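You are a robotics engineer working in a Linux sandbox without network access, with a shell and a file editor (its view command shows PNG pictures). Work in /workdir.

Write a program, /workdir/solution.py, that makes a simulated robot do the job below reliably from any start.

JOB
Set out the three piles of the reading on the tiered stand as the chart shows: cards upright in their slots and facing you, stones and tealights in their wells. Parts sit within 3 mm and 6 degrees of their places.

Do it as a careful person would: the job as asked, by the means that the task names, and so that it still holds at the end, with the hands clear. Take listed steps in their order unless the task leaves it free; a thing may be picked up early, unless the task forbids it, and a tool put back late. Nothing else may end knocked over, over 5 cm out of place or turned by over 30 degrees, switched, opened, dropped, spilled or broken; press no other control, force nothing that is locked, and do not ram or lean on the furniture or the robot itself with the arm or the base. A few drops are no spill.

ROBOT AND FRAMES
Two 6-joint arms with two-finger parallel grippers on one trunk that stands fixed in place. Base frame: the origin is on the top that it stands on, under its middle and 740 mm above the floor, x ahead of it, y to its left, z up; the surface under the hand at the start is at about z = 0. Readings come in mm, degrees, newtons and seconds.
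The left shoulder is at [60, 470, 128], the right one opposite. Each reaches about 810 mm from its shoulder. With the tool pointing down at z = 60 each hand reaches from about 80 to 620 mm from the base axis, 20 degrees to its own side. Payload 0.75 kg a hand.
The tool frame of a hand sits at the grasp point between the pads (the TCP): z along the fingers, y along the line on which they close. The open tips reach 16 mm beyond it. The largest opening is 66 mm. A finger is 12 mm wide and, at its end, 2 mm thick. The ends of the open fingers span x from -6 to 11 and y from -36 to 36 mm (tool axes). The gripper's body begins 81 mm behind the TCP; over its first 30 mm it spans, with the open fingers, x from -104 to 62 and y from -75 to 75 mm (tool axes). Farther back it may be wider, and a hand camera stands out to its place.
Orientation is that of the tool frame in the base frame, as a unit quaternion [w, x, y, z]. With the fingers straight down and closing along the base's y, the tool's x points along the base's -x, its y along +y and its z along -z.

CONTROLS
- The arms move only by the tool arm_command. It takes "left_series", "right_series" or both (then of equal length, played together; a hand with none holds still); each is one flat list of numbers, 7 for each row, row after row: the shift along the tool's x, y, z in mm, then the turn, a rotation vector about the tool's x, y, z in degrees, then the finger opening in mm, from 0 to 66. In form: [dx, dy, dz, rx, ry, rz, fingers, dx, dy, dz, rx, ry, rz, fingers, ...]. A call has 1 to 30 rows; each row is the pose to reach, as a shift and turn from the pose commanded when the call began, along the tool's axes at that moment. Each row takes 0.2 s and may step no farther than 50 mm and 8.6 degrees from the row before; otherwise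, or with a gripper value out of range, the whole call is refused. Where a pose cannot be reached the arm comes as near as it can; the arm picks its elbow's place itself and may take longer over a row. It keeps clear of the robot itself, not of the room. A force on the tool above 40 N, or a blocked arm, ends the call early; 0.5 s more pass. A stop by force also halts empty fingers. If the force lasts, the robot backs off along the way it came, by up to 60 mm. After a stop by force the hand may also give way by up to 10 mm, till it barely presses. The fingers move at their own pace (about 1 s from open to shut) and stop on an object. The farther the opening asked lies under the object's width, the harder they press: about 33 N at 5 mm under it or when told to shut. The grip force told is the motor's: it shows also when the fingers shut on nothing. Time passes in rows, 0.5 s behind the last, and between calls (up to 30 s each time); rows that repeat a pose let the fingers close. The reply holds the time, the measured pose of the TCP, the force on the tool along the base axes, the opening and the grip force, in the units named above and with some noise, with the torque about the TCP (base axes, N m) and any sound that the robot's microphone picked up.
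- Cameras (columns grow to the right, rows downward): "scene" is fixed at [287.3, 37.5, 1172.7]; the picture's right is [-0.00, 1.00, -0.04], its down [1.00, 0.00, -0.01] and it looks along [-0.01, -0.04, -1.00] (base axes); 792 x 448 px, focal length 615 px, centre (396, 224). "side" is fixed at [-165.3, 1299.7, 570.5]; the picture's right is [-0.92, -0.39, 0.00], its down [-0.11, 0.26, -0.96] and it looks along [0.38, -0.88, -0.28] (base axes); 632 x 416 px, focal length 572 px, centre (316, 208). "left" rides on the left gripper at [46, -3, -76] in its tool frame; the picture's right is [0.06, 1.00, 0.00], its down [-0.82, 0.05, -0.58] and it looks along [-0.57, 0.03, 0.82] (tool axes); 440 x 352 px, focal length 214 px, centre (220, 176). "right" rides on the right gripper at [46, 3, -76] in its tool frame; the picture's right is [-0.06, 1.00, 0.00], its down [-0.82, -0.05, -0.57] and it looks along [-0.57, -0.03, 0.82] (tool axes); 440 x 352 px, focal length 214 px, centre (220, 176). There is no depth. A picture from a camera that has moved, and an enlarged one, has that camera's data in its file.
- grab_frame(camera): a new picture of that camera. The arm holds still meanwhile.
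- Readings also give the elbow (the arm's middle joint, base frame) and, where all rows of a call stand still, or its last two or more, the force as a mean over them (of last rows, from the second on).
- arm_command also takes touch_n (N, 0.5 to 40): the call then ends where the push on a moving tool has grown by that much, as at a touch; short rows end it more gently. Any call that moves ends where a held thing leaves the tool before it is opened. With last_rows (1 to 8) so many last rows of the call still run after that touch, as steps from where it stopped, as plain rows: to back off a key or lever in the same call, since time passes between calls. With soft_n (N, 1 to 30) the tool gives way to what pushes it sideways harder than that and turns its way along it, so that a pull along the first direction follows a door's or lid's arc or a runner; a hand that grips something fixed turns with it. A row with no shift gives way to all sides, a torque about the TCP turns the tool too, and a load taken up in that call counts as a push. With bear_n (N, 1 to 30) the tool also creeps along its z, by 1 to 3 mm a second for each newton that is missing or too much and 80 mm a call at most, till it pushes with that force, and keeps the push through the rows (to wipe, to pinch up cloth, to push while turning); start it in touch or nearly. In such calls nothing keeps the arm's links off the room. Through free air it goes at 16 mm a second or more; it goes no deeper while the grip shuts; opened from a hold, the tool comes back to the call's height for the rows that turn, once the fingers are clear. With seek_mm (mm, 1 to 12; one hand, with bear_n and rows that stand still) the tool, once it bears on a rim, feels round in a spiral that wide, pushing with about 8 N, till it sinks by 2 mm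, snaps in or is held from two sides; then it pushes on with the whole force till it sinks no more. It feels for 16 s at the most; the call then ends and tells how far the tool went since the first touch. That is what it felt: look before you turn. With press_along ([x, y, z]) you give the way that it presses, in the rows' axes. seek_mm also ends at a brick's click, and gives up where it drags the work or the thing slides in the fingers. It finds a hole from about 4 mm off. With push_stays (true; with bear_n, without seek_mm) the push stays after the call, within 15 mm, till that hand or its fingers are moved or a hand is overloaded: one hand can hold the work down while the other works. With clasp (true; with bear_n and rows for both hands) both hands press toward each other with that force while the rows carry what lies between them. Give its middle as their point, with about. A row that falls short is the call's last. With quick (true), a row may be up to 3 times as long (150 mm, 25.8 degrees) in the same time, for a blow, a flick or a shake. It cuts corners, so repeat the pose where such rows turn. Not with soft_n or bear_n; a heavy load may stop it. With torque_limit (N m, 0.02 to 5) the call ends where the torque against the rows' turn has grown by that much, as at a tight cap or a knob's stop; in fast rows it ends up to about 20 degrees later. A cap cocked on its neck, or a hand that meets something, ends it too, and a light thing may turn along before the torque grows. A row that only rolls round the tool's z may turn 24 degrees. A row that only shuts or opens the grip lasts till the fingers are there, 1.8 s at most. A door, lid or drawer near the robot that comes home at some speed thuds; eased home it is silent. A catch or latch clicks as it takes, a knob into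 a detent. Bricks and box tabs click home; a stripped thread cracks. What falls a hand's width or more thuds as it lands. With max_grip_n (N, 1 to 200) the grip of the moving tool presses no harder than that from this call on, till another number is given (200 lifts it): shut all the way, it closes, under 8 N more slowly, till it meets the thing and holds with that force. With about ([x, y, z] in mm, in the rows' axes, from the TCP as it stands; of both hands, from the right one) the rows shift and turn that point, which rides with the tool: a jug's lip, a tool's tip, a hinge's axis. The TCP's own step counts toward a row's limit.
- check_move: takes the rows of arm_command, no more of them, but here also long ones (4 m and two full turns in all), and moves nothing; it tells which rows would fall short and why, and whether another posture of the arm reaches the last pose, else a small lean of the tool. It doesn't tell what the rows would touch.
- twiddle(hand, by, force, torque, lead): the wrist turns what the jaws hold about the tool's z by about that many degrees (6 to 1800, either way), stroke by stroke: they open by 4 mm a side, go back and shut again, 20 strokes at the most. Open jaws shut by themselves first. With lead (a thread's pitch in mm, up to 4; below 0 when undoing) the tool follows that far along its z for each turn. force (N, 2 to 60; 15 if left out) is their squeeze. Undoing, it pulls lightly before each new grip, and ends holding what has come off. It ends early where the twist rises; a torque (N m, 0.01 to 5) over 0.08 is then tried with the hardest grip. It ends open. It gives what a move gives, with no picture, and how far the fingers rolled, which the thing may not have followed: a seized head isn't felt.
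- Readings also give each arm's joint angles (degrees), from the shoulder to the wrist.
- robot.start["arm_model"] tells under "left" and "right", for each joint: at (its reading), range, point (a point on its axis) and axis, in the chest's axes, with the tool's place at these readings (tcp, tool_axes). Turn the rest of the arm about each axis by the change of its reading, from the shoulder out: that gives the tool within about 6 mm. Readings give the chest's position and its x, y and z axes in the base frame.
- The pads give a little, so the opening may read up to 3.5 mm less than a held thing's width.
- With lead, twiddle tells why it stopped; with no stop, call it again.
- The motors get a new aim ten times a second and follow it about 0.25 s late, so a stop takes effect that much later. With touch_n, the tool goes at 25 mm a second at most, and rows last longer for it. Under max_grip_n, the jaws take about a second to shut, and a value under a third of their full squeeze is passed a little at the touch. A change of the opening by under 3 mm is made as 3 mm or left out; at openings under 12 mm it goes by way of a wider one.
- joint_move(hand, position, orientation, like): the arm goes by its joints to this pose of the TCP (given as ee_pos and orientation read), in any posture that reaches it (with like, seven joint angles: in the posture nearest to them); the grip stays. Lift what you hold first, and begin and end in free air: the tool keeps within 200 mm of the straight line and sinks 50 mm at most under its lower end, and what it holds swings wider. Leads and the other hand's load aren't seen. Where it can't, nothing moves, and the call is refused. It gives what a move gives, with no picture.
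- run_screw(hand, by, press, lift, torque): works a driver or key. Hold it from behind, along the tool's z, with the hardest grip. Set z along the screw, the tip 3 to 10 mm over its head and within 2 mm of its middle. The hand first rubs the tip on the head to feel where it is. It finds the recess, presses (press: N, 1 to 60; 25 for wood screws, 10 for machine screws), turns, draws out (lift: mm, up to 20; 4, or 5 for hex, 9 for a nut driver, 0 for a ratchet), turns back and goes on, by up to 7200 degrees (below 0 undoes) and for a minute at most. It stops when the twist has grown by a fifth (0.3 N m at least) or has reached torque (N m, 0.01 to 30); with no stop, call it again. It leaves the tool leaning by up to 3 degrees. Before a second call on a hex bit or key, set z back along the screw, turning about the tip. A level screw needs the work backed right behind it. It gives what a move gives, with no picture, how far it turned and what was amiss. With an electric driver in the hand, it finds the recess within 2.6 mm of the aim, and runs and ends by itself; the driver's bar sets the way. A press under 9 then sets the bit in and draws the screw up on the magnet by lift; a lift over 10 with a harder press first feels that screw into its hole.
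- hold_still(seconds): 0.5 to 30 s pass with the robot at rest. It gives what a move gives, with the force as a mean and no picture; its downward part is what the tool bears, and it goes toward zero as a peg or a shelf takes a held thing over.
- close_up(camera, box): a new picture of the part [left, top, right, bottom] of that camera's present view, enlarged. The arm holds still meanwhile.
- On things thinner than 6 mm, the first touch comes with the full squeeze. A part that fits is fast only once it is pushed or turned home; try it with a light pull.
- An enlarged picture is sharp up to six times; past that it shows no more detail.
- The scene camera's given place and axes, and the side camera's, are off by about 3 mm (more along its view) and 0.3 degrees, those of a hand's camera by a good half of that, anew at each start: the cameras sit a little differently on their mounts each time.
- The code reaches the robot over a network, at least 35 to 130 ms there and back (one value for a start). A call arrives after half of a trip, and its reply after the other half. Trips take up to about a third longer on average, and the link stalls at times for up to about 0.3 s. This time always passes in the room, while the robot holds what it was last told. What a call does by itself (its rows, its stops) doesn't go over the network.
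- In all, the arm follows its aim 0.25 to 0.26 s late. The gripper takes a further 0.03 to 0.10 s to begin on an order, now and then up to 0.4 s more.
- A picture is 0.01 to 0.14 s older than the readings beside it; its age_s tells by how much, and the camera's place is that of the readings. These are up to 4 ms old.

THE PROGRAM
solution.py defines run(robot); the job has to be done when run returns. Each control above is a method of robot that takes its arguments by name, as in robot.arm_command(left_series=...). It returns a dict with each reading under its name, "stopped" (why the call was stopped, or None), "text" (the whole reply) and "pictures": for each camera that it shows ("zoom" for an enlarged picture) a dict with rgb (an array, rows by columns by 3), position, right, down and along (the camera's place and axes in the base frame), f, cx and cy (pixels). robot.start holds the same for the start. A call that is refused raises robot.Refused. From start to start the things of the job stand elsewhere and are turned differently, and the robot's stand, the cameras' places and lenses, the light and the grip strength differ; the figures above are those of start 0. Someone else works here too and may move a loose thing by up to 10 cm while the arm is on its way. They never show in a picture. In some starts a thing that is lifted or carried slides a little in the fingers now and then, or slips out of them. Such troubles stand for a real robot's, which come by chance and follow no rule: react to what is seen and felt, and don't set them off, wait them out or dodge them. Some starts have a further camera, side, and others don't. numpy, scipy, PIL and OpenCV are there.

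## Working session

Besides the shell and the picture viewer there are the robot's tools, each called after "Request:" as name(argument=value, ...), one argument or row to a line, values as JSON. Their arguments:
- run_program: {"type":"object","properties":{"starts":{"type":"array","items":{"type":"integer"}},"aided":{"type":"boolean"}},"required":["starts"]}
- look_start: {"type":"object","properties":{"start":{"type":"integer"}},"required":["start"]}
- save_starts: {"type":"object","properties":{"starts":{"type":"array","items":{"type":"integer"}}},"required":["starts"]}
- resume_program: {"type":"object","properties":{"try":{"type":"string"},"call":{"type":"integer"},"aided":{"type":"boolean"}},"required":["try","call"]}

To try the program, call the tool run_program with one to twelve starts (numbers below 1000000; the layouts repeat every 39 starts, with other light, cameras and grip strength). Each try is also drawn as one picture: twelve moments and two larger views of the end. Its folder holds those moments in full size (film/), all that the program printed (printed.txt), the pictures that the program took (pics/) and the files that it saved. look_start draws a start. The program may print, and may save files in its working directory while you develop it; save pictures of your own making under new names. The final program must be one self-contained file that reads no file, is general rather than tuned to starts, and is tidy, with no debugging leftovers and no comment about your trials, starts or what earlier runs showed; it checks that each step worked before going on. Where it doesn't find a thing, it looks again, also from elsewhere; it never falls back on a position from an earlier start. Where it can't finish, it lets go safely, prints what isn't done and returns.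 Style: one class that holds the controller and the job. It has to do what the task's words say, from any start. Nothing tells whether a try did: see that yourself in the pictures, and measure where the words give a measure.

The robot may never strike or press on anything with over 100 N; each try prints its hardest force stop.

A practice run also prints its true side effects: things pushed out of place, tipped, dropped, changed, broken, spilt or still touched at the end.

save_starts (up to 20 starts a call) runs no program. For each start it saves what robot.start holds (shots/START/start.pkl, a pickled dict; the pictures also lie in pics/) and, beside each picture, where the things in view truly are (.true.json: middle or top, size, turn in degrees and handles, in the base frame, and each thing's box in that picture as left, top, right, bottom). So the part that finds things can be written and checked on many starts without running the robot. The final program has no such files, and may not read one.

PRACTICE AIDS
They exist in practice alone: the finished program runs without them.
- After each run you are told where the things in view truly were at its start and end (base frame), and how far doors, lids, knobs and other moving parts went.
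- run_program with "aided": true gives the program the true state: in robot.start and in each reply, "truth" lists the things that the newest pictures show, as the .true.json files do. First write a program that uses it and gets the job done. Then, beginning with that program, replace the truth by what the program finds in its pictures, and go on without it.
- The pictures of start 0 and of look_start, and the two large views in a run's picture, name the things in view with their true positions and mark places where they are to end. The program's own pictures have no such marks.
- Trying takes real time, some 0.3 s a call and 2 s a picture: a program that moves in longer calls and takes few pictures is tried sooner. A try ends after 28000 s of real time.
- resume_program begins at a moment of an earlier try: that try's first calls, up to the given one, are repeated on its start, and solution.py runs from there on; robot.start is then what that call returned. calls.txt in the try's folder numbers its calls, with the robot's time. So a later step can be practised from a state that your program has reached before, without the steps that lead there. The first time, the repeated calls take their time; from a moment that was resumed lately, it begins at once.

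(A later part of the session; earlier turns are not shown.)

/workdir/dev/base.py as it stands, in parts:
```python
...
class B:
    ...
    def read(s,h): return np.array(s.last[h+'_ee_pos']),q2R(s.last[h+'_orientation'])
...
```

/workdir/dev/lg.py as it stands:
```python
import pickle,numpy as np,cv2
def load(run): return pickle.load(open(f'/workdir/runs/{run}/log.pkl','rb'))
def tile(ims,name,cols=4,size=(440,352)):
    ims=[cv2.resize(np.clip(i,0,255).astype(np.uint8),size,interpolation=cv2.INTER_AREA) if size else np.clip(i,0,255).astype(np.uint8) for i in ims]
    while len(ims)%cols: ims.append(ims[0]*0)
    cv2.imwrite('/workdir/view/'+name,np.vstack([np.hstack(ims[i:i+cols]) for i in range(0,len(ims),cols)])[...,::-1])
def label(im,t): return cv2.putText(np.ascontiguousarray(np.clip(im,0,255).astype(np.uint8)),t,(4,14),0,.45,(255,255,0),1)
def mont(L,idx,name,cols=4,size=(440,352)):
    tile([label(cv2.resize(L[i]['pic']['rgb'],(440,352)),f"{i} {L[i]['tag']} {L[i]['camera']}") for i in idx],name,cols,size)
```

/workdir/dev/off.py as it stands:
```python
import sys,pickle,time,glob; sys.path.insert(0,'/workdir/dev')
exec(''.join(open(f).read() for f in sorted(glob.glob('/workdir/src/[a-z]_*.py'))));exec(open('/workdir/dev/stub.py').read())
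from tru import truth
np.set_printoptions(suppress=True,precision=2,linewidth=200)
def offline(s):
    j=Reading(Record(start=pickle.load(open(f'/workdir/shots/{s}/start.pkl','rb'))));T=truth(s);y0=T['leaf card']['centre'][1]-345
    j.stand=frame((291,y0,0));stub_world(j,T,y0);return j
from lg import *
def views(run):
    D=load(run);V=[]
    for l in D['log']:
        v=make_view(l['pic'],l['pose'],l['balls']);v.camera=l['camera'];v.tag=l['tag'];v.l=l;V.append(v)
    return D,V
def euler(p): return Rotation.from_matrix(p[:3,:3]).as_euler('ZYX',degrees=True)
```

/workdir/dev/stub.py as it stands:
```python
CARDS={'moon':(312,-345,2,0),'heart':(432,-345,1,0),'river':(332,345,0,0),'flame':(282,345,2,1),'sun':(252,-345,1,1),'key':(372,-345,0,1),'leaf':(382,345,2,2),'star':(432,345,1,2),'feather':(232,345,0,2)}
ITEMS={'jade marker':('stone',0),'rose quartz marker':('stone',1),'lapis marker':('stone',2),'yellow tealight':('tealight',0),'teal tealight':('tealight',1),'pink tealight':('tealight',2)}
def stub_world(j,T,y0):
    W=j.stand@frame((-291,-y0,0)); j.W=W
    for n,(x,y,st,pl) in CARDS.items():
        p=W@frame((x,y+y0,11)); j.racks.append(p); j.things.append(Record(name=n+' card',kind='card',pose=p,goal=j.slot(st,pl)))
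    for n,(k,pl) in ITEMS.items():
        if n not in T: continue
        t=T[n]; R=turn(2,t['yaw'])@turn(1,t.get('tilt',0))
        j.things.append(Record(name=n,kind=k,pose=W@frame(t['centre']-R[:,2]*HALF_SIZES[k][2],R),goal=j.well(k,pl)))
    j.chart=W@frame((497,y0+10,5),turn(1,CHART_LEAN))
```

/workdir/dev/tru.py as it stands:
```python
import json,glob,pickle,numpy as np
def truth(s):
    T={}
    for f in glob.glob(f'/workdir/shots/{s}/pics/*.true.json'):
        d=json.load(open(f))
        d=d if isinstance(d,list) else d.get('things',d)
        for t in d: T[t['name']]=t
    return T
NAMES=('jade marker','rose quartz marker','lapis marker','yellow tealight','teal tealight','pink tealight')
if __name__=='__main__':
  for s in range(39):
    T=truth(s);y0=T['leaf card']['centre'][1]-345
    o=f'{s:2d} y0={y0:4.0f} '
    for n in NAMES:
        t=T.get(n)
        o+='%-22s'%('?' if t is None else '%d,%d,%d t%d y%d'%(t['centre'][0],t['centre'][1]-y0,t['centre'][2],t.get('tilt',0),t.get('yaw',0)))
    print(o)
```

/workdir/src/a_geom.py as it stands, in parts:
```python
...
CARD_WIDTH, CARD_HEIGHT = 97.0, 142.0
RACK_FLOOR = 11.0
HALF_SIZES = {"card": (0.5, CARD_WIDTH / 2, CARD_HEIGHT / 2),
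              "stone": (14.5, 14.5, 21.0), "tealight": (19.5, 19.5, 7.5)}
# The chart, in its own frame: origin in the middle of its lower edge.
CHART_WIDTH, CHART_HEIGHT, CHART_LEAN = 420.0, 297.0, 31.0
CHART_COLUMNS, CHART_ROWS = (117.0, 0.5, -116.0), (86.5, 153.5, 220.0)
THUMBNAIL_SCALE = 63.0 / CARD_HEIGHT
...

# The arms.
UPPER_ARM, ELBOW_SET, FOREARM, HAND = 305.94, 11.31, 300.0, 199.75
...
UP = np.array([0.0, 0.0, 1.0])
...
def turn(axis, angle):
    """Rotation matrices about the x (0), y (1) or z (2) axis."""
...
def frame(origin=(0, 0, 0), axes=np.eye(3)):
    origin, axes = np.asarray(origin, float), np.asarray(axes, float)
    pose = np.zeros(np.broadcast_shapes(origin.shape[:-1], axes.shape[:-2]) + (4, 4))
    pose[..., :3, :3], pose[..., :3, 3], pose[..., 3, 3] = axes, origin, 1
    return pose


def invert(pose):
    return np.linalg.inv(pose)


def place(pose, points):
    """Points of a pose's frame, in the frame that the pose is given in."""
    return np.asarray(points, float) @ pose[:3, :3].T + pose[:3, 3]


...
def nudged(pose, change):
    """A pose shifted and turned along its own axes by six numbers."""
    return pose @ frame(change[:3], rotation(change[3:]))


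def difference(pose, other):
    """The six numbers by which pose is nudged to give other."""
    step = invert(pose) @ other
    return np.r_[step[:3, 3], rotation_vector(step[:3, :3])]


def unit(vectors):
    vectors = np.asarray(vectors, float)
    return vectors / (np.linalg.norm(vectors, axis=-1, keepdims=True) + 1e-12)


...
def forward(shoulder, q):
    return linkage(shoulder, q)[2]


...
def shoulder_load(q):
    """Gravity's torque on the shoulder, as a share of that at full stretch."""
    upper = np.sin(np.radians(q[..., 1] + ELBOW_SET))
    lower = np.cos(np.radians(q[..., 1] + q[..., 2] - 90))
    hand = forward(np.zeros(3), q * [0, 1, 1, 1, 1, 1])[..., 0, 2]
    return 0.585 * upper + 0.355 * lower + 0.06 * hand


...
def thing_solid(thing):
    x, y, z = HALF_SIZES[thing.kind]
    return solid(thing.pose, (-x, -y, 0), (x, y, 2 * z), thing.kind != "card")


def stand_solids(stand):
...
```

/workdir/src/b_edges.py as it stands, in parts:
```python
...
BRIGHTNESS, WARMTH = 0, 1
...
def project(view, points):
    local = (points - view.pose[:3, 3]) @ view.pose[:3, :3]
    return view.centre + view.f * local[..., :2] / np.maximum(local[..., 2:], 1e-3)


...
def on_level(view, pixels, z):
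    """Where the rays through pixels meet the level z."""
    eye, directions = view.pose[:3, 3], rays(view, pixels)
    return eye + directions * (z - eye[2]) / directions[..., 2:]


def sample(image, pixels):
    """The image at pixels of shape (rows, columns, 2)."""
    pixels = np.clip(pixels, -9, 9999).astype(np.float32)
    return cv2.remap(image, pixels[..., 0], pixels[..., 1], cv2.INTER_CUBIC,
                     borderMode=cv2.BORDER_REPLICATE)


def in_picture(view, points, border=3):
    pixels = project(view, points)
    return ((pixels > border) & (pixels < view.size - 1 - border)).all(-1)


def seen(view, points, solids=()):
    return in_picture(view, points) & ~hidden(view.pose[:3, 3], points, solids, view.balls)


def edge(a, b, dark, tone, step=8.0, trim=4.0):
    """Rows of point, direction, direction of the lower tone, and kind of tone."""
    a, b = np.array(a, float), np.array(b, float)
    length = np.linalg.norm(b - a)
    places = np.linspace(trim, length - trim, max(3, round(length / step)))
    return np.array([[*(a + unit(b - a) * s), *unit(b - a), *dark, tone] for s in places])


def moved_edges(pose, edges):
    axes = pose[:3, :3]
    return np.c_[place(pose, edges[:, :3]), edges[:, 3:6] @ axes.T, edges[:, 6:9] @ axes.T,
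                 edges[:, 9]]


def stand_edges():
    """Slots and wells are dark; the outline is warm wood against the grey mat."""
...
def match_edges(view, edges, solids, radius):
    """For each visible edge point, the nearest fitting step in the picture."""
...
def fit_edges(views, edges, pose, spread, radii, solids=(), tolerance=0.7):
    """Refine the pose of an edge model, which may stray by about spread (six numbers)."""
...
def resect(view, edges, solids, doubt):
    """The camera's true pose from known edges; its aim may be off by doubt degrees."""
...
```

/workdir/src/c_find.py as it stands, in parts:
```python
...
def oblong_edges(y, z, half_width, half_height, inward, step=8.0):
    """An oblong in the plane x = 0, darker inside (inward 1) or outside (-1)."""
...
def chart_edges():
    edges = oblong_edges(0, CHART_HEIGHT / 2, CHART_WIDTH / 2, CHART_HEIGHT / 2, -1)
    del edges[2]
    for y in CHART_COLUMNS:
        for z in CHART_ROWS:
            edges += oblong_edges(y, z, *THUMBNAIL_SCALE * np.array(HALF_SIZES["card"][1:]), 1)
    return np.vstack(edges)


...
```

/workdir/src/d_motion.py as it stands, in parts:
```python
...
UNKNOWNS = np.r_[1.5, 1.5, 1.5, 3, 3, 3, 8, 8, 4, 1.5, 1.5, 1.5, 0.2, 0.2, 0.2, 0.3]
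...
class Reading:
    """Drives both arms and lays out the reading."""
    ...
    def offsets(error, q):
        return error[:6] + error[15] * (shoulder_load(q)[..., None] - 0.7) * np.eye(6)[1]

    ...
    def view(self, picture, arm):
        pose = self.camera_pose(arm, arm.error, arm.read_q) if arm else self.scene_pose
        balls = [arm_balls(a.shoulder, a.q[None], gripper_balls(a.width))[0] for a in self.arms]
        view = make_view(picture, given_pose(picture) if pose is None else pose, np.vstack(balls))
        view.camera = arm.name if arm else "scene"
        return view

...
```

View /workdir/view/a.png

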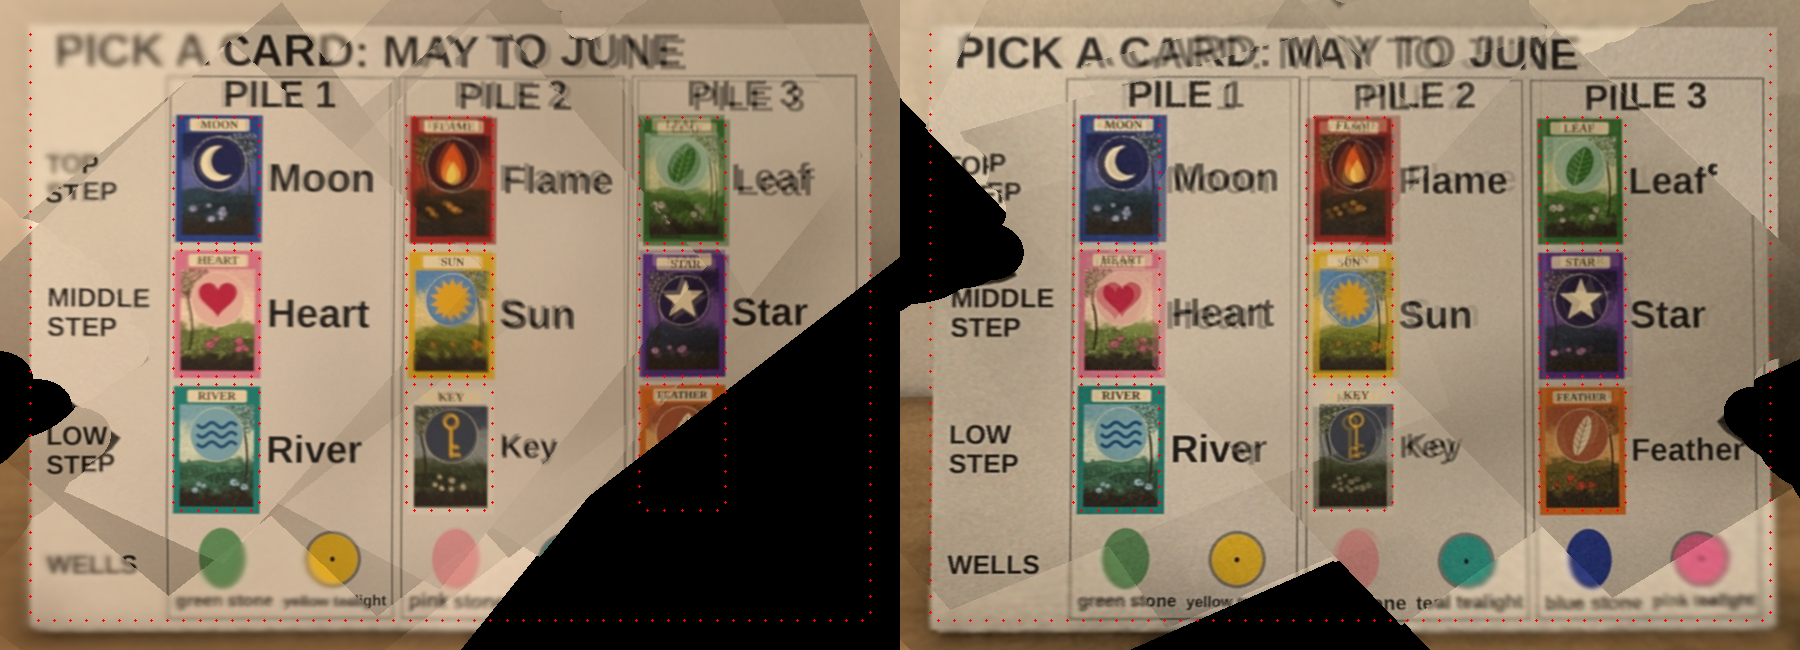

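```bash
cd /workdir; cat > dev/t3.py <<'E'
exec(open('/workdir/dev/off.py').read())
out=[]
for run in('015_start22','015_start13','015_start34','014_start4'):
    D,V=views(run);S=D['stand'];E=moved_edges(S,stand_edges())
    for k,name in enumerate(('left','right')):
        rows=[];last=None
        for i,v in enumerate(V):
            if v.camera!=name or v.f>300: continue
            a=v.l['arms'][k]
            err=D['error'][k]
            v.pose=forward(a['base']+err[6:9],a['read_q']+Reading.offsets(err,a['read_q']))@nudged(a['mount'],err[9:15])
            sol=stand_solids(S)+[thing_solid(Record(**t)) for t in v.l['things']]
            if (seen(v,E[:,:3],sol)).sum()<100: continue
            f=resect(v,E,sol,3)
            if f.count<90 or f.share<.55: continue
            rows.append(dict(q=a['read_q'],pose=f.pose,info=f.information,tag=v.tag,i=i,base=a['base'],mount=a['mount'],n=f.count,share=f.share))
        out.append((run,name,rows));print(run,name,len(rows))
pickle.dump(out,open('/workdir/dev/sight.pkl','wb'))
E
python3 dev/t3.py
cat > dev/t4.py <<'E'
exec(open('/workdir/dev/off.py').read())
out=pickle.load(open('/workdir/dev/sight.pkl','rb'))
def loads(q):
    # gravity torque about each joint, normalised
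    base=turn(2,q[0]);fore=base@turn(1,q[1]+q[2]-90);a4=fore[:,0];f5=fore@turn(0,q[3]);a5=f5[:,1]
    T=forward(np.zeros(3),q)[:3,:3];z=T[:,2];g=-UP
    hand=np.cross(z,g)
    return np.array([0,shoulder_load(q)-.7,(0.355*np.cross(a4,g)+.06*hand)@base[:,1]/.415-.8,hand@a4,hand@a5,np.cross(T[:,0],g)@z])
def cam(r,e,mode):
    q=r['q'];L=loads(q)
    return forward(r['base']+e[6:9],q+e[:6]+e[15:21]*L+e[21:27]*np.tanh(L/.05)*[0,0,0,1,1,1])@nudged(r['mount'],e[9:15])
for mode,pr in(('base',[1e-3,.3,1e-3,1e-3,1e-3,1e-3]+[1e-3]*6),('flex',[1e-3,.5,.5,.5,.5,.3]+[1e-3]*6),('lash',[1e-3,.5,.5,.5,.5,.3]+[1e-3]*3+[.4]*3)):
    print(mode)
    for run,name,rows in out:
        U=np.r_[UNKNOWNS[:15],pr]
        for r in rows: r['W']=np.linalg.cholesky(np.linalg.inv(np.linalg.inv(r['info']/2+1e-6*np.eye(6))+np.diag(np.square([.25]*3+[.07]*3)))).T
        def m(e): 
            P=[r['W']@difference(r['pose'],cam(r,e,mode)) for r in rows]
            return np.concatenate([p/(1+p@p/40)**.25 for p in P]+[e/U])
        s=least_squares(m,np.zeros(27),x_scale=U)
        print(' ',run,name,len(rows),'chi2/view %.1f'%(2*s.cost/len(rows)),s.x[16:21],s.x[24:27],s.x[9:15])
E
python3 dev/t4.py
```

```text
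015_start22 left 7
015_start22 right 7
015_start13 left 7
015_start13 right 7
015_start34 left 7
015_start34 right 6
014_start4 left 10
014_start4 right 8
base
  015_start22 left 7 chi2/view 6.9 [-0.13 -0.   -0.   -0.   -0.  ] [-0. -0. -0.] [ 0.66  0.95  0.91  0.21 -0.24 -0.2 ]
  015_start22 right 7 chi2/view 5.0 [ 0.28  0.   -0.    0.   -0.  ] [-0.  0. -0.] [ 0.58 -2.06  0.93  0.1  -0.05 -0.05]
  015_start13 left 7 chi2/view 7.0 [ 0.18  0.   -0.    0.    0.  ] [-0.  0.  0.] [0.76 0.6  1.37 0.07 0.31 0.2 ]
  015_start13 right 7 chi2/view 6.1 [ 0.34  0.   -0.    0.   -0.  ] [-0.  0. -0.] [-1.55  0.26  1.94  0.15 -0.01  0.01]
  015_start34 left 7 chi2/view 6.5 [-0.04 -0.    0.   -0.    0.  ] [ 0. -0. -0.] [-1.05  1.06  1.74  0.09  0.07  0.05]
  015_start34 right 6 chi2/view 6.5 [ 0.06  0.    0.    0.   -0.  ] [ 0.  0. -0.] [ 0.39  0.86 -0.69  0.15  0.   -0.01]
  014_start4 left 10 chi2/view 5.8 [-0.17 -0.   -0.    0.   -0.  ] [ 0.  0. -0.] [ 0.1  -1.   -1.1   0.16 -0.18 -0.12]
  014_start4 right 8 chi2/view 11.9 [-0.12 -0.    0.   -0.    0.  ] [ 0. -0.  0.] [-1.55 -0.87  1.1   0.04 -0.07 -0.03]
flex
  015_start22 left 7 chi2/view 6.1 [-0.37  0.03 -0.36 -0.27 -0.26] [ 0.  0. -0.] [ 0.64  1.64 -0.18  0.17 -0.23 -0.19]
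  015_start22 right 7 chi2/view 3.4 [ 0.01 -0.03 -0.44 -0.15 -0.11] [-0. -0. -0.] [ 0.48 -1.52 -0.54  0.04 -0.02 -0.03]
  015_start13 left 7 chi2/view 5.7 [-0.26  0.19 -0.49 -0.01  0.01] [-0.  0.  0.] [0.76 1.14 0.15 0.03 0.3  0.2 ]
  015_start13 right 7 chi2/view 5.4 [ 0.16  0.17 -0.27  0.1  -0.19] [-0.  0. -0.] [-1.56  0.5   1.45  0.15 -0.01  0.01]
  015_start34 left 7 chi2/view 6.5 [-0.04 -0.05 -0.   -0.06  0.05] [ 0.  0. -0.] [-1.04  1.11  1.62  0.09  0.07  0.05]
  015_start34 right 6 chi2/view 6.2 [ 0.09  0.27  0.06  0.19 -0.01] [ 0. -0. -0.] [ 0.38  0.7  -0.25  0.16 -0.   -0.01]
  014_start4 left 10 chi2/view 5.7 [-0.37 -0.2  -0.08  0.12 -0.06] [ 0. -0. -0.] [ 0.11 -1.   -1.08  0.17 -0.17 -0.11]
  014_start4 right 8 chi2/view 11.6 [-0.21  0.04  0.03 -0.17  0.16] [-0.  0. -0.] [-1.51 -0.89  0.99  0.05 -0.08 -0.05]
lash
  015_start22 left 7 chi2/view 6.0 [-0.35  0.05 -0.43 -0.39 -0.2 ] [ 0.04  0.03 -0.03] [ 0.61  1.65 -0.16  0.17 -0.23 -0.2 ]
  015_start22 right 7 chi2/view 3.2 [-0.01  0.06 -0.39  0.06 -0.01] [-0.03 -0.07 -0.07] [ 0.42 -1.45 -0.56  0.02 -0.04 -0.05]
  015_start13 left 7 chi2/view 5.3 [-0.3   0.22 -0.35 -0.31  0.01] [-0.07  0.08 -0.01] [0.76 1.19 0.03 0.04 0.28 0.18]
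  015_start13 right 7 chi2/view 5.2 [ 0.15  0.2  -0.15 -0.09 -0.13] [-0.06  0.05 -0.04] [-1.61  0.48  1.42  0.16  0.01  0.03]
  015_start34 left 7 chi2/view 6.3 [-0.03 -0.06 -0.13 -0.24  0.16] [ 0.06  0.04 -0.09] [-1.07  1.07  1.78  0.09  0.05  0.04]
  015_start34 right 6 chi2/view 5.6 [ 0.17  0.25 -0.24  0.22  0.16] [ 0.13 -0.01 -0.13] [ 0.29  0.87 -0.19  0.15  0.02  0.01]
  014_start4 left 10 chi2/view 5.5 [-0.34 -0.2  -0.33  0.14 -0.04] [ 0.12 -0.01 -0.02] [ 0.06 -0.97 -1.06  0.15 -0.18 -0.11]
  014_start4 right 8 chi2/view 11.5 [-0.23  0.03  0.03 -0.26  0.17] [-0.    0.03 -0.03] [-1.55 -0.93  1.09  0.06 -0.07 -0.04]
```

```bash
cd /workdir; cat > dev/t5.py <<'E'
exec(open('/workdir/dev/off.py').read())
def model(p):
    c0,r0,rs,tw,th,W,H=p;E=oblong_edges(0,H/2,W/2,H/2,-1,12)
    E=[edge(a,b,d,0,1e9) for a,b,d in()]
    def ob(y,z,w,h,inw,n):
        C=[np.array((0,y+a*w,z+b*h)) for a,b in((-1,-1),(1,-1),(1,1),(-1,1))];o=[]
        for a,b in zip(C,C[1:]+C[:1]):
            for s in np.linspace(.1,.9,n): o.append([*(a+s*(b-a)),*unit(b-a),*(inw*unit((0,y,z)-(a+b)/2)),0])
        return o
    E=ob(0,H/2,W/2,H/2,-1,25)
    for i in(-1,0,1):
        for k in range(3):
            if (i,k)!=(0,0): E+=ob(c0+116.5*i,r0+rs*k,tw/2,th/2,1,6)
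    return np.array(E)
p=np.array([.5,91.5,66.8,43,63,420,303.]);G=[]
for run in('015_start22','015_start13','015_start34'):
    D,V=views(run)
    for name in('left','right'):
        C=[v for v in V if v.tag=='chart' and v.camera==name];ch=nudged(C[0].l['chart'],[0,0,-5,0,0,0])
        f=fit_edges(C[:2],model(p),ch,(15,15,15,2,2,2),(12,8,6,4,3,2),tolerance=1);G.append([C,f.pose,D,V])
for it in range(4):
    M=[[match_edges(v,moved_edges(g[1],model(p)),(),3) for v in g[0]] for g in G]
    def res(x):
        E=model(x[:7]);return np.concatenate([m.weights*((project(v,place(nudged(g[1],x[7+6*i:13+6*i]),E[m.index,:3]))-m.pixels)*m.normals).sum(1) for i,g in enumerate(G) for v,m in zip(g[0],M[i])])
    s=least_squares(res,np.r_[p,np.zeros(6*len(G))],loss='cauchy',f_scale=.5);p=s.x[:7]
    for i,g in enumerate(G): g[1]=nudged(g[1],s.x[7+6*i:13+6*i])
    print(p,np.median(np.abs(s.fun)))
for g in G: r=invert(g[2]['stand'])@g[1];print(r[:3,3],euler(r))
# scale from calibration views
for g in G[::2]:
    D,V=g[2],g[3];S=D['stand'];cal=[v for v in V if v.tag=='cal']
    for v in cal: v.pose=resect(v,moved_edges(S,stand_edges()),stand_solids(S),7.5).pose
    sol=stand_solids(S)+[thing_solid(Record(**t)) for t in V[-1].l['things']]
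    for k in(.97,.98,.99,1,1.01):
        E=model(p);E[:,:3]*=k
        f=fit_edges(cal,E,g[1],(15,15,15,2,2,2),(8,6,4,3,2,2),sol,tolerance=.5);r=invert(S)@f.pose;print(k,f.count,round(f.share,2),r[:3,3],euler(r))
E
python3 dev/t5.py
```

```text
[  0.98  89.92  67.62  42.75  63.31 420.9  302.22] 0.16075534300647676
[  1.    89.84  67.65  42.75  63.34 420.92 302.19] 0.16285478642718504
[  0.99  89.83  67.65  42.76  63.34 420.91 302.18] 0.1626562337638844
[  0.98  89.83  67.65  42.76  63.34 420.91 302.18] 0.16266571711143468
[228.29  27.19   3.61] [-5.2  30.25 -0.25]
[228.15  27.44   2.71] [-4.98 30.19  0.49]
[229.51  66.76   1.14] [-3.69 30.17 -0.13]
[229.26  63.19   2.48] [-3.54 30.26 -0.  ]
[214.21 -16.36   2.31] [ 2.3  30.26  0.06]
[215.37 -16.76   3.95] [ 2.4  29.97  0.19]
0.97 270 0.3 [221.6   24.7   12.98] [-4.55 30.77  0.22]
0.98 293 0.33 [221.96  25.44  12.18] [-4.24 30.33  0.38]
0.99 360 0.4 [224.02  26.75   9.39] [-4.74 30.2   0.17]
1 388 0.43 [225.74  28.22   6.71] [-5.23 31.31  0.07]
1.01 340 0.38 [227.18  29.97   5.05] [-5.63 31.79 -0.02]
0.97 258 0.32 [222.25  62.27  12.62] [-2.83 32.59  0.58]
0.98 363 0.45 [224.25  62.73   9.59] [-2.7  29.78  0.68]
0.99 429 0.53 [226.26  64.39   6.24] [-3.02 29.49  0.5 ]
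1 412 0.51 [226.8   65.65   5.52] [-3.39 30.35  0.26]
1.01 362 0.45 [227.17  67.43   5.17] [-3.41 31.43  0.21]
0.97 313 0.33 [208.56 -16.63  13.19] [ 2.44 31.43  0.3 ]
0.98 350 0.36 [210.5  -14.61   9.66] [ 2.29 31.09  0.2 ]
0.99 421 0.44 [212.44 -15.23   6.35] [ 2.5  30.73  0.38]
1 490 0.51 [214.68 -16.5    2.75] [ 3.14 30.36  0.53]
1.01 360 0.37 [216.9  -16.17  -0.46] [ 3.14 30.29  0.37]
```

```bash
cd /workdir; python3 - <<'E'
s=open('src/a_geom.py').read()
a=s.index('CHART_WIDTH, CHART_HEIGHT');b=s.index('# The arms.')
s=s[:a]+'''CHART_WIDTH, CHART_HEIGHT, CHART_LEAN = 421.0, 302.0, 30.2
CHART_COLUMNS, CHART_ROWS = (117.5, 1.0, -115.5), (89.8, 157.5, 225.1)
THUMBNAIL_SIZE = np.array([0.0, 42.8, 63.3])
CHART_SPOTS = {"stone": (-2.0, 36.0), "tealight": (-57.0, 36.0)}

'''+s[b:]
open('src/a_geom.py','w').write(s)
s=open('src/c_find.py').read()
s=s.replace('*THUMBNAIL_SCALE * np.array(HALF_SIZES["card"][1:]), 1)','*THUMBNAIL_SIZE[1:] / 2, 1)')
s+='''

def face_grid(ys, zs):
    """Points of the plane x = 0, laid out as a picture that is seen from the front."""
    y, z = np.meshgrid(ys, zs)
    return np.dstack([0 * y, y, z])


def face_points():
    """One point for each square millimetre of a card's face."""
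    return face_grid(CARD_WIDTH / 2 - 0.5 - np.arange(CARD_WIDTH),
                     CARD_HEIGHT - 0.5 - np.arange(CARD_HEIGHT))


def thumbnail_points(chart, step, pile):
    shares = (face_points() - CARD_HEIGHT / 2 * UP) / (1, CARD_WIDTH, CARD_HEIGHT)
    return place(chart, shares * THUMBNAIL_SIZE + (0, CHART_COLUMNS[pile], CHART_ROWS[step]))


def colour_tones(rgb):
    """Logarithmic brightness, redness and blueness."""
    red, green, blue = np.moveaxis(np.log(np.maximum(rgb, 0) + 4), -1, 0)
    return np.stack([(red + green + blue) / 3, red - green, blue - green], axis=-1)


def face_edges(face):
    """An edge model of the picture on a card, without the card's own outline."""
    tone = cv2.GaussianBlur(np.log(np.maximum(face.mean(2), 0) + 8), (0, 0), 0.8)
    slope = np.dstack([cv2.Sobel(tone, -1, 1, 0), cv2.Sobel(tone, -1, 0, 1)]) / 8
    strength, uphill = np.linalg.norm(slope, axis=2), unit(slope)
    pixels = np.dstack(np.meshgrid(np.arange(CARD_WIDTH), np.arange(CARD_HEIGHT)))
    before, after = (sample(strength, pixels + k * uphill) for k in (-1, 1))
    crest = (strength > np.maximum(before, after)) & (strength > 0.025)
    offset = (before - after) / np.minimum(2 * (before + after - 2 * strength), -1e-9)
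    downhill = np.dstack([0 * strength, uphill])
    points = face_points() - offset[..., None] * downhill
    edges = []
    for top in range(3, int(CARD_HEIGHT) - 7, 5):
        for left in range(3, int(CARD_WIDTH) - 7, 5):
            cell = (strength * crest)[top:top + 5, left:left + 5]
            at = tuple(np.unravel_index(cell.argmax(), cell.shape) + np.array([top, left]))
            if cell.any():
                edges.append([*points[at], *np.cross((1, 0, 0), downhill[at]), *downhill[at],
                              BRIGHTNESS])
    return np.array(edges)


def find_faces(view, faces, middle):
    """Likeness and pose of the best match for each face among the cards that stand in
    holders about a middle pose.  Only their heads show."""
    def shrunk(rgb):
        return cv2.GaussianBlur(colour_tones(rgb), (0, 0), 1.0)[::2, ::2].astype(np.float32)

    heads = [shrunk(face[1:38]) for face in faces]
    grid = face_grid(np.arange(180, -180, -1.0), np.arange(16, -54, -1.0))
    found = [(-1.0, None)] * len(faces)
    for yaw in range(-12, 13, 4):
        for x in range(-160, 181, 20):
            plane = middle @ frame((x, 0, RACK_FLOOR + CARD_HEIGHT), turn(2, yaw))
            points = place(plane, grid)
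            picture = shrunk(sample(view.rgb, project(view, points)))
            for i, head in enumerate(heads):
                _, score, _, (u, v) = cv2.minMaxLoc(
                    cv2.matchTemplate(picture, head, cv2.TM_CCOEFF_NORMED))
                match = points[2 * v, 2 * u + int(CARD_WIDTH / 2)]
                if score > found[i][0] and in_picture(view, match):
                    top = on_level(view, project(view, match), plane[2, 3] - 1.5)
                    found[i] = score, frame(top - (CARD_HEIGHT - 1.5) * UP, plane[:3, :3])
    return found
'''
open('src/c_find.py','w').write(s)
E
cat > dev/t6.py <<'E'
exec(open('/workdir/dev/off.py').read())
NAMES=[['river','key','feather'],['heart','sun','star'],['moon','flame','leaf']];ims=[]
for run in('015_start22','015_start13','015_start34'):
    D,V=views(run);S=D['stand'];faces={};best={}
    for name in('left','right'):
        C=[v for v in V if v.tag=='chart' and v.camera==name];ch=nudged(C[0].l['chart'],[0,0,-5,0,0,0])
        f=fit_edges(C[:2],chart_edges(),ch,(15,15,15,2,2,2),(12,8,6,4,3,2),tolerance=1);f=fit_edges(C,chart_edges(),f.pose,(15,15,15,2,2,2),(3,2),tolerance=1);print(f.share)
        for st in range(3):
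            for pl in range(3):
                P=thumbnail_points(f.pose,st,pl)
                for v in C:
                    px=project(v,P);sc=np.linalg.norm(px[0,0]-px[0,-1])*np.linalg.norm(px[0,0]-px[-1,0])
                    if seen(v,P[::10,::8].reshape(-1,3)).all() and sc>best.get((st,pl),0): best[st,pl]=sc;faces[NAMES[st][pl]]=sample(v.rgb,px)
    print(np.sqrt(np.array(list(best.values()))/97/142))
    if run=='015_start13': pickle.dump(faces,open('/workdir/dev/faces.pkl','wb'))
    for n,fc in faces.items():
        im=cv2.resize(fc*1.6,None,fx=2,fy=2).clip(0,255).astype(np.uint8);E=face_edges(fc)
        for e in E: cv2.circle(im,(int((48.5-e[1])*2),int((142-e[2])*2)),1,(255,0,0),-1)
        if run!='015_start34': ims.append(im)
    T={t['name']:t['pose'] for t in V[-1].l['things']}
    for v in V:
        if v.tag!='rack': continue
        side=np.sign((invert(S)@np.r_[on_level(v,v.centre+[0,-v.f*.45],130),1])[1]);t=time.time()
        F=find_faces(v,list(faces.values()),S@frame((40,345*side,0)))
        print(v.camera,round(v.f),side,' '.join(f'{n}:{s:.2f}'+(str((p[:2,3]-T[n+" card"][:2,3]).round().astype(int))+'%d'%euler(p)[0] if np.linalg.norm(p[:2,3]-T[n+" card"][:2,3])<20 else '') for n,(s,p) in zip(faces,F)),round(time.time()-t,1))
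tile(ims,'a.png',9,None)
E
python3 dev/t6.py
```

```text
0.7790224032586558
0.7483660130718954
[0.89 0.87 0.83 0.8  0.69 0.79 0.75 0.71]
left 214 1.0 river:0.92[-3 -1]0 key:0.67 heart:0.43 sun:0.55 star:0.92[-2  0]0 moon:0.61 flame:0.95[-2  0]0 leaf:0.96[-4 -1]0 1.6
left 311 1.0 river:0.94[-1  0]0 key:0.69 heart:0.43 sun:0.54 star:0.95[-2  0]0 moon:0.63 flame:0.95[-2  0]0 leaf:0.96[-4 -1]0 1.6
left 214 -1.0 river:0.35 key:0.96[ 4 -2]0 heart:0.91[2 0]0 sun:0.81[ 2 -3]0 star:0.62 moon:0.90[ 2 -2]0 flame:0.54 leaf:0.51 1.5
left 376 -1.0 river:0.35 key:0.96[ 4 -4]0 heart:0.93[2 0]0 sun:0.83[ 2 -3]0 star:0.62 moon:0.94[ 2 -2]0 flame:0.53 leaf:0.52 1.5
right 214 -1.0 river:0.37 key:0.97[-4  1]0 heart:0.92[-5  1]0 sun:0.81[-1  0]0 star:0.62 moon:0.94[-1  0]0 flame:0.55 leaf:0.56 1.5
right 333 -1.0 river:0.39 key:0.97[-4  1]0 heart:0.93[-5  1]0 sun:0.79[-1  0]0 star:0.62 moon:0.95[-1  0]0 flame:0.54 leaf:0.55 1.5
right 214 1.0 river:0.89[-2 -1]0 key:0.68 heart:0.46 sun:0.49 star:0.87[-2 -3]3 moon:0.60 flame:0.92[-1 -1]0 leaf:0.93[-2 -1]0 1.5
right 305 1.0 river:0.92[-2 -3]0 key:0.68 heart:0.47 sun:0.49 star:0.89[-2 -3]3 moon:0.61 flame:0.94[-1 -1]0 leaf:0.94[-2 -1]0 1.6
0.6604189636163176
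0.8119815668202764
[0.85 0.88 0.77 0.81 0.67 0.71 0.75 0.71 0.65]
left 214 1.0 key:0.69 feather:0.53 sun:0.58 star:0.92[-5 -3]0 moon:0.62 flame:0.93[-2 -2]0 leaf:0.88[-4 -3]0 river:0.90[-3 -1]0 heart:0.44 1.7
left 330 1.0 key:0.70 feather:0.54 sun:0.58 star:0.95[-5 -3]0 moon:0.62 flame:0.93[-2 -2]0 leaf:0.90[-1 -2]0 river:0.92[-3 -1]0 heart:0.44 1.8
left 214 -1.0 key:0.96[ 3 -4]0 feather:0.49 sun:0.81[ 3 -6]0 star:0.66 moon:0.92[ 2 -2]0 flame:0.55 leaf:0.52 river:0.39 heart:0.92[ 5 -4]0 1.8
left 324 -1.0 key:0.97[ 3 -4]0 feather:0.50 sun:0.80[ 3 -6]0 star:0.66 moon:0.91[ 2 -2]0 flame:0.55 leaf:0.52 river:0.40 heart:0.93[ 5 -4]0 1.7
right 214 -1.0 key:0.98[-4  1]0 feather:0.49 sun:0.81[-2  1]0 star:0.66 moon:0.96[-3  1]0 flame:0.55 leaf:0.48 river:0.42 heart:0.94[-5  1]0 1.7
right 330 -1.0 key:0.98[-4  1]0 feather:0.51 sun:0.79[-2  1]0 star:0.63 moon:0.95[-3  1]0 flame:0.53 leaf:0.47 river:0.43 heart:0.95[-5  1]0 1.7
right 214 1.0 key:0.67 feather:0.53 sun:0.49 star:0.88[8 1]4 moon:0.60 flame:0.93[6 1]0 leaf:0.87[8 1]0 river:0.84[ 3 -1]4 heart:0.48 1.8
right 327 1.0 key:0.69 feather:0.54 sun:0.48 star:0.88[8 1]4 moon:0.58 flame:0.92[6 1]0 leaf:0.87[8 1]0 river:0.85[ 3 -1]4 heart:0.48 1.8
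0.8318670576735093
0.8201284796573876
[0.73 0.8  0.77 0.66 0.75 0.71 0.68 0.86 0.83]
left 214 1.0 feather:0.55 heart:0.41 sun:0.60 star:0.92[-5 -1]0 moon:0.60 flame:0.89[-2 -1]0 leaf:0.96[-4 -1]0 river:0.92[-3 -1]0 key:0.67 1.7
left 333 1.0 feather:0.55 heart:0.41 sun:0.60 star:0.96[-5 -1]0 moon:0.63 flame:0.90[-2 -1]0 leaf:0.96[-4 -1]0 river:0.96[-3 -1]0 key:0.67 1.8
left 214 -1.0 feather:0.50 heart:0.90[ 2 -1]-3 sun:0.79[ 2 -4]0 star:0.67 moon:0.93[ 2 -2]0 flame:0.53 leaf:0.53 river:0.34 key:0.95[ 3 -2]0 1.7
left 320 -1.0 feather:0.51 heart:0.93[ 2 -1]-3 sun:0.78[ 2 -4]0 star:0.67 moon:0.95[ 2 -2]0 flame:0.51 leaf:0.52 river:0.34 key:0.96[ 3 -4]0 1.7
right 214 -1.0 feather:0.52 heart:0.94[-2  0]0 sun:0.78[-1  0]0 star:0.67 moon:0.94[-1  0]0 flame:0.55 leaf:0.55 river:0.37 key:0.97[-2  0]0 1.7
right 336 -1.0 feather:0.51 heart:0.94[-2  0]0 sun:0.78[0 0]0 star:0.63 moon:0.93[-1  0]0 flame:0.54 leaf:0.52 river:0.38 key:0.98[-2  0]0 1.7
right 214 1.0 feather:0.55 heart:0.45 sun:0.51 star:0.91[2 1]0 moon:0.60 flame:0.91[ 0 -1]0 leaf:0.94[1 1]0 river:0.87[1 2]0 key:0.66 1.7
right 329 1.0 feather:0.55 heart:0.46 sun:0.54 star:0.93[2 1]0 moon:0.61 flame:0.93[ 0 -1]0 leaf:0.95[1 1]0 river:0.90[1 0]0 key:0.68 1.8
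```

View /workdir/view/a.png

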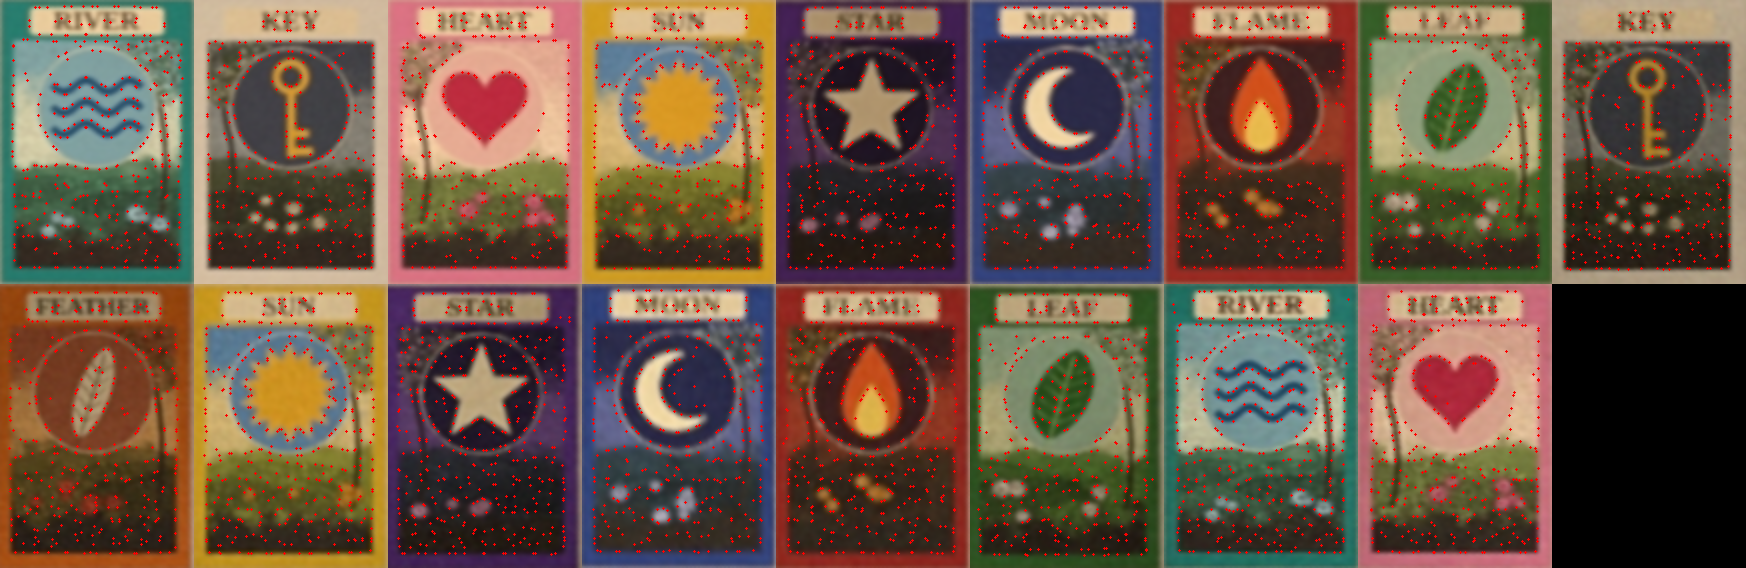

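```bash
cd /workdir; cat > dev/t7.py <<'E'
exec(open('/workdir/dev/off.py').read())
faces=pickle.load(open('/workdir/dev/faces.pkl','rb'));FE={n+' card':face_edges(f) for n,f in faces.items()}
out=pickle.load(open('/workdir/dev/sight.pkl','rb'))
for run,name,rows in out[:6]:
    D,V=views(run);S=D['stand'];T=[Record(**t) for t in V[-1].l['things']];k=name=='right'
    E=np.vstack([moved_edges(t.pose@frame((-.5,0,0)),FE[t.name]) for t in T if t.kind=='card']+[moved_edges(S,stand_edges())])
    sol=stand_solids(S)+[thing_solid(t) for t in T]
    for b in sol:
        if b.half[0]<1: b.half[0]=.2
    for i,v in enumerate(V):
        if v.camera==name and v.tag=='rack' and v.f<220:
            f=resect(v,E,sol,3);a=v.l['arms'][k];print(run,name,i,f.count,round(f.share,2),difference(v.pose,f.pose),a['read_q'].round())
            rows.append(dict(q=a['read_q'],pose=f.pose,info=f.information,tag=v.tag,i=i,base=a['base'],mount=a['mount']))
pickle.dump(out,open('/workdir/dev/sight2.pkl','wb'))
E
python3 dev/t7.py; sed -i 's/sight.pkl/sight2.pkl/; s/in out:/in out[:6]:/' dev/t4.py; python3 dev/t4.py
```

```text
015_start22 left 13 41 0.36 [ 3.53  3.4  -1.33  1.59 -0.07 -0.05] [-84.  -1.  82.  40. 112. -45.]
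015_start22 left 15 62 0.79 [ 2.29  3.56 -2.07  0.63 -0.36  0.1 ] [ -79.   40.   45.   21.   36. -134.]
015_start22 right 29 263 0.29 [ 1.26  2.21  0.45  0.27 -0.4  -0.29] [ 85. -35. 115. -43. 113.  20.]
015_start22 right 31 695 0.6 [ 1.37  1.77  0.64  0.45 -0.04 -0.4 ] [ 80.  18.  69. -25.  49. 111.]
015_start13 left 13 467 0.5 [-0.11  0.39 -1.86  0.09  0.4   0.04] [-87. -17. 102.  43. 110. -23.]
015_start13 left 15 442 0.59 [ 2.71  1.08 -0.95 -0.04 -0.06  0.31] [ -83.   38.   40.   30.   53. -140.]
015_start13 right 29 602 0.68 [ 1.6   2.15 -0.5   0.05 -0.52 -0.24] [ 84. -18. 102. -39. 110.  23.]
015_start13 right 31 764 0.63 [-2.03 -1.67 -1.42  0.14 -0.23 -0.29] [ 82.  36.  43. -25.  52. 141.]
015_start34 left 13 210 0.21 [ 0.24 -2.47  0.82  0.34  0.98  1.7 ] [-85. -18. 102.  36. 111. -21.]
015_start34 left 15 806 0.69 [ 1.1   1.91 -0.66  0.15  0.15  0.19] [ -81.   37.   43.   23.   52. -137.]
015_start34 right 29 596 0.69 [-0.73  3.42 -0.87  0.29  0.04  0.04] [ 83. -18. 102. -37. 111.  22.]
015_start34 right 31 967 0.65 [ 0.61 -0.93  0.06  0.04 -0.41 -0.12] [ 80.  37.  42. -22.  54. 140.]
base
  015_start22 left 9 chi2/view 9.6 [-0.31 -0.    0.   -0.   -0.  ] [ 0. -0. -0.] [ 0.37  1.56 -0.41  0.22 -0.18 -0.15]
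  015_start22 right 9 chi2/view 6.8 [ 0.21  0.   -0.    0.    0.  ] [-0.  0.  0.] [ 1.14 -1.74  1.76  0.25 -0.14 -0.13]
  015_start13 left 9 chi2/view 11.3 [ 0.32  0.   -0.    0.    0.  ] [-0. -0.  0.] [0.86 0.65 1.48 0.05 0.34 0.22]
  015_start13 right 9 chi2/view 10.2 [ 0.38  0.   -0.    0.    0.  ] [-0. -0.  0.] [-1.72  0.53  1.07  0.14 -0.05 -0.01]
  015_start34 left 9 chi2/view 22.6 [-0.07  0.   -0.    0.   -0.  ] [-0. -0. -0.] [-0.95  0.67  2.54  0.08  0.1   0.07]
  015_start34 right 8 chi2/view 10.1 [-0.04  0.    0.    0.    0.  ] [0. 0. 0.] [ 0.46  1.08 -1.18  0.11 -0.04 -0.04]
flex
  015_start22 left 9 chi2/view 9.2 [-0.32  0.   -0.   -0.16 -0.19] [-0. -0. -0.] [ 0.31  1.78 -0.59  0.21 -0.17 -0.15]
  015_start22 right 9 chi2/view 6.0 [-0.   -0.03 -0.19  0.04  0.12] [ 0. -0. -0.] [ 1.09 -1.62  1.42  0.24 -0.13 -0.12]
  015_start13 left 9 chi2/view 8.8 [ 0.    0.53 -0.36  0.02  0.21] [-0. -0.  0.] [0.93 0.75 0.88 0.03 0.34 0.22]
  015_start13 right 9 chi2/view 8.8 [ 0.17  0.85 -0.27 -0.16  0.07] [ 0. -0.  0.] [-1.57  0.72  0.68  0.14 -0.07 -0.03]
  015_start34 left 9 chi2/view 22.0 [-0.27 -0.01 -0.21  0.16 -0.11] [-0. -0. -0.] [-0.96  0.7   2.45  0.1   0.11  0.08]
  015_start34 right 8 chi2/view 9.5 [-0.2   0.71  0.11  0.12  0.06] [0. 0. 0.] [ 0.52  0.68 -0.32  0.14 -0.05 -0.05]
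lash
  015_start22 left 9 chi2/view 8.9 [-0.35 -0.08 -0.   -0.02 -0.07] [ 0.01 -0.07 -0.09] [ 0.24  1.81 -0.52  0.21 -0.17 -0.14]
  015_start22 right 9 chi2/view 5.8 [-0.03  0.02 -0.23  0.12  0.25] [ 0.02 -0.05 -0.09] [ 1.11 -1.55  1.39  0.23 -0.14 -0.13]
  015_start13 left 9 chi2/view 7.8 [-0.07  0.48 -0.29  0.38  0.23] [-0.03 -0.15 -0.01] [0.96 0.88 0.87 0.04 0.37 0.25]
  015_start13 right 9 chi2/view 8.8 [ 0.17  0.83 -0.26 -0.08  0.06] [ 0.   -0.03  0.01] [-1.58  0.74  0.69  0.14 -0.08 -0.03]
  015_start34 left 9 chi2/view 19.4 [-0.34 -0.04 -0.19  0.61  0.12] [-0.05 -0.21 -0.27] [-0.77  0.86  2.29  0.09  0.16  0.11]
  015_start34 right 8 chi2/view 9.1 [-0.19  0.73 -0.19 -0.02  0.06] [0.14 0.04 0.01] [ 0.62  0.68 -0.16  0.12 -0.02 -0.03]
```

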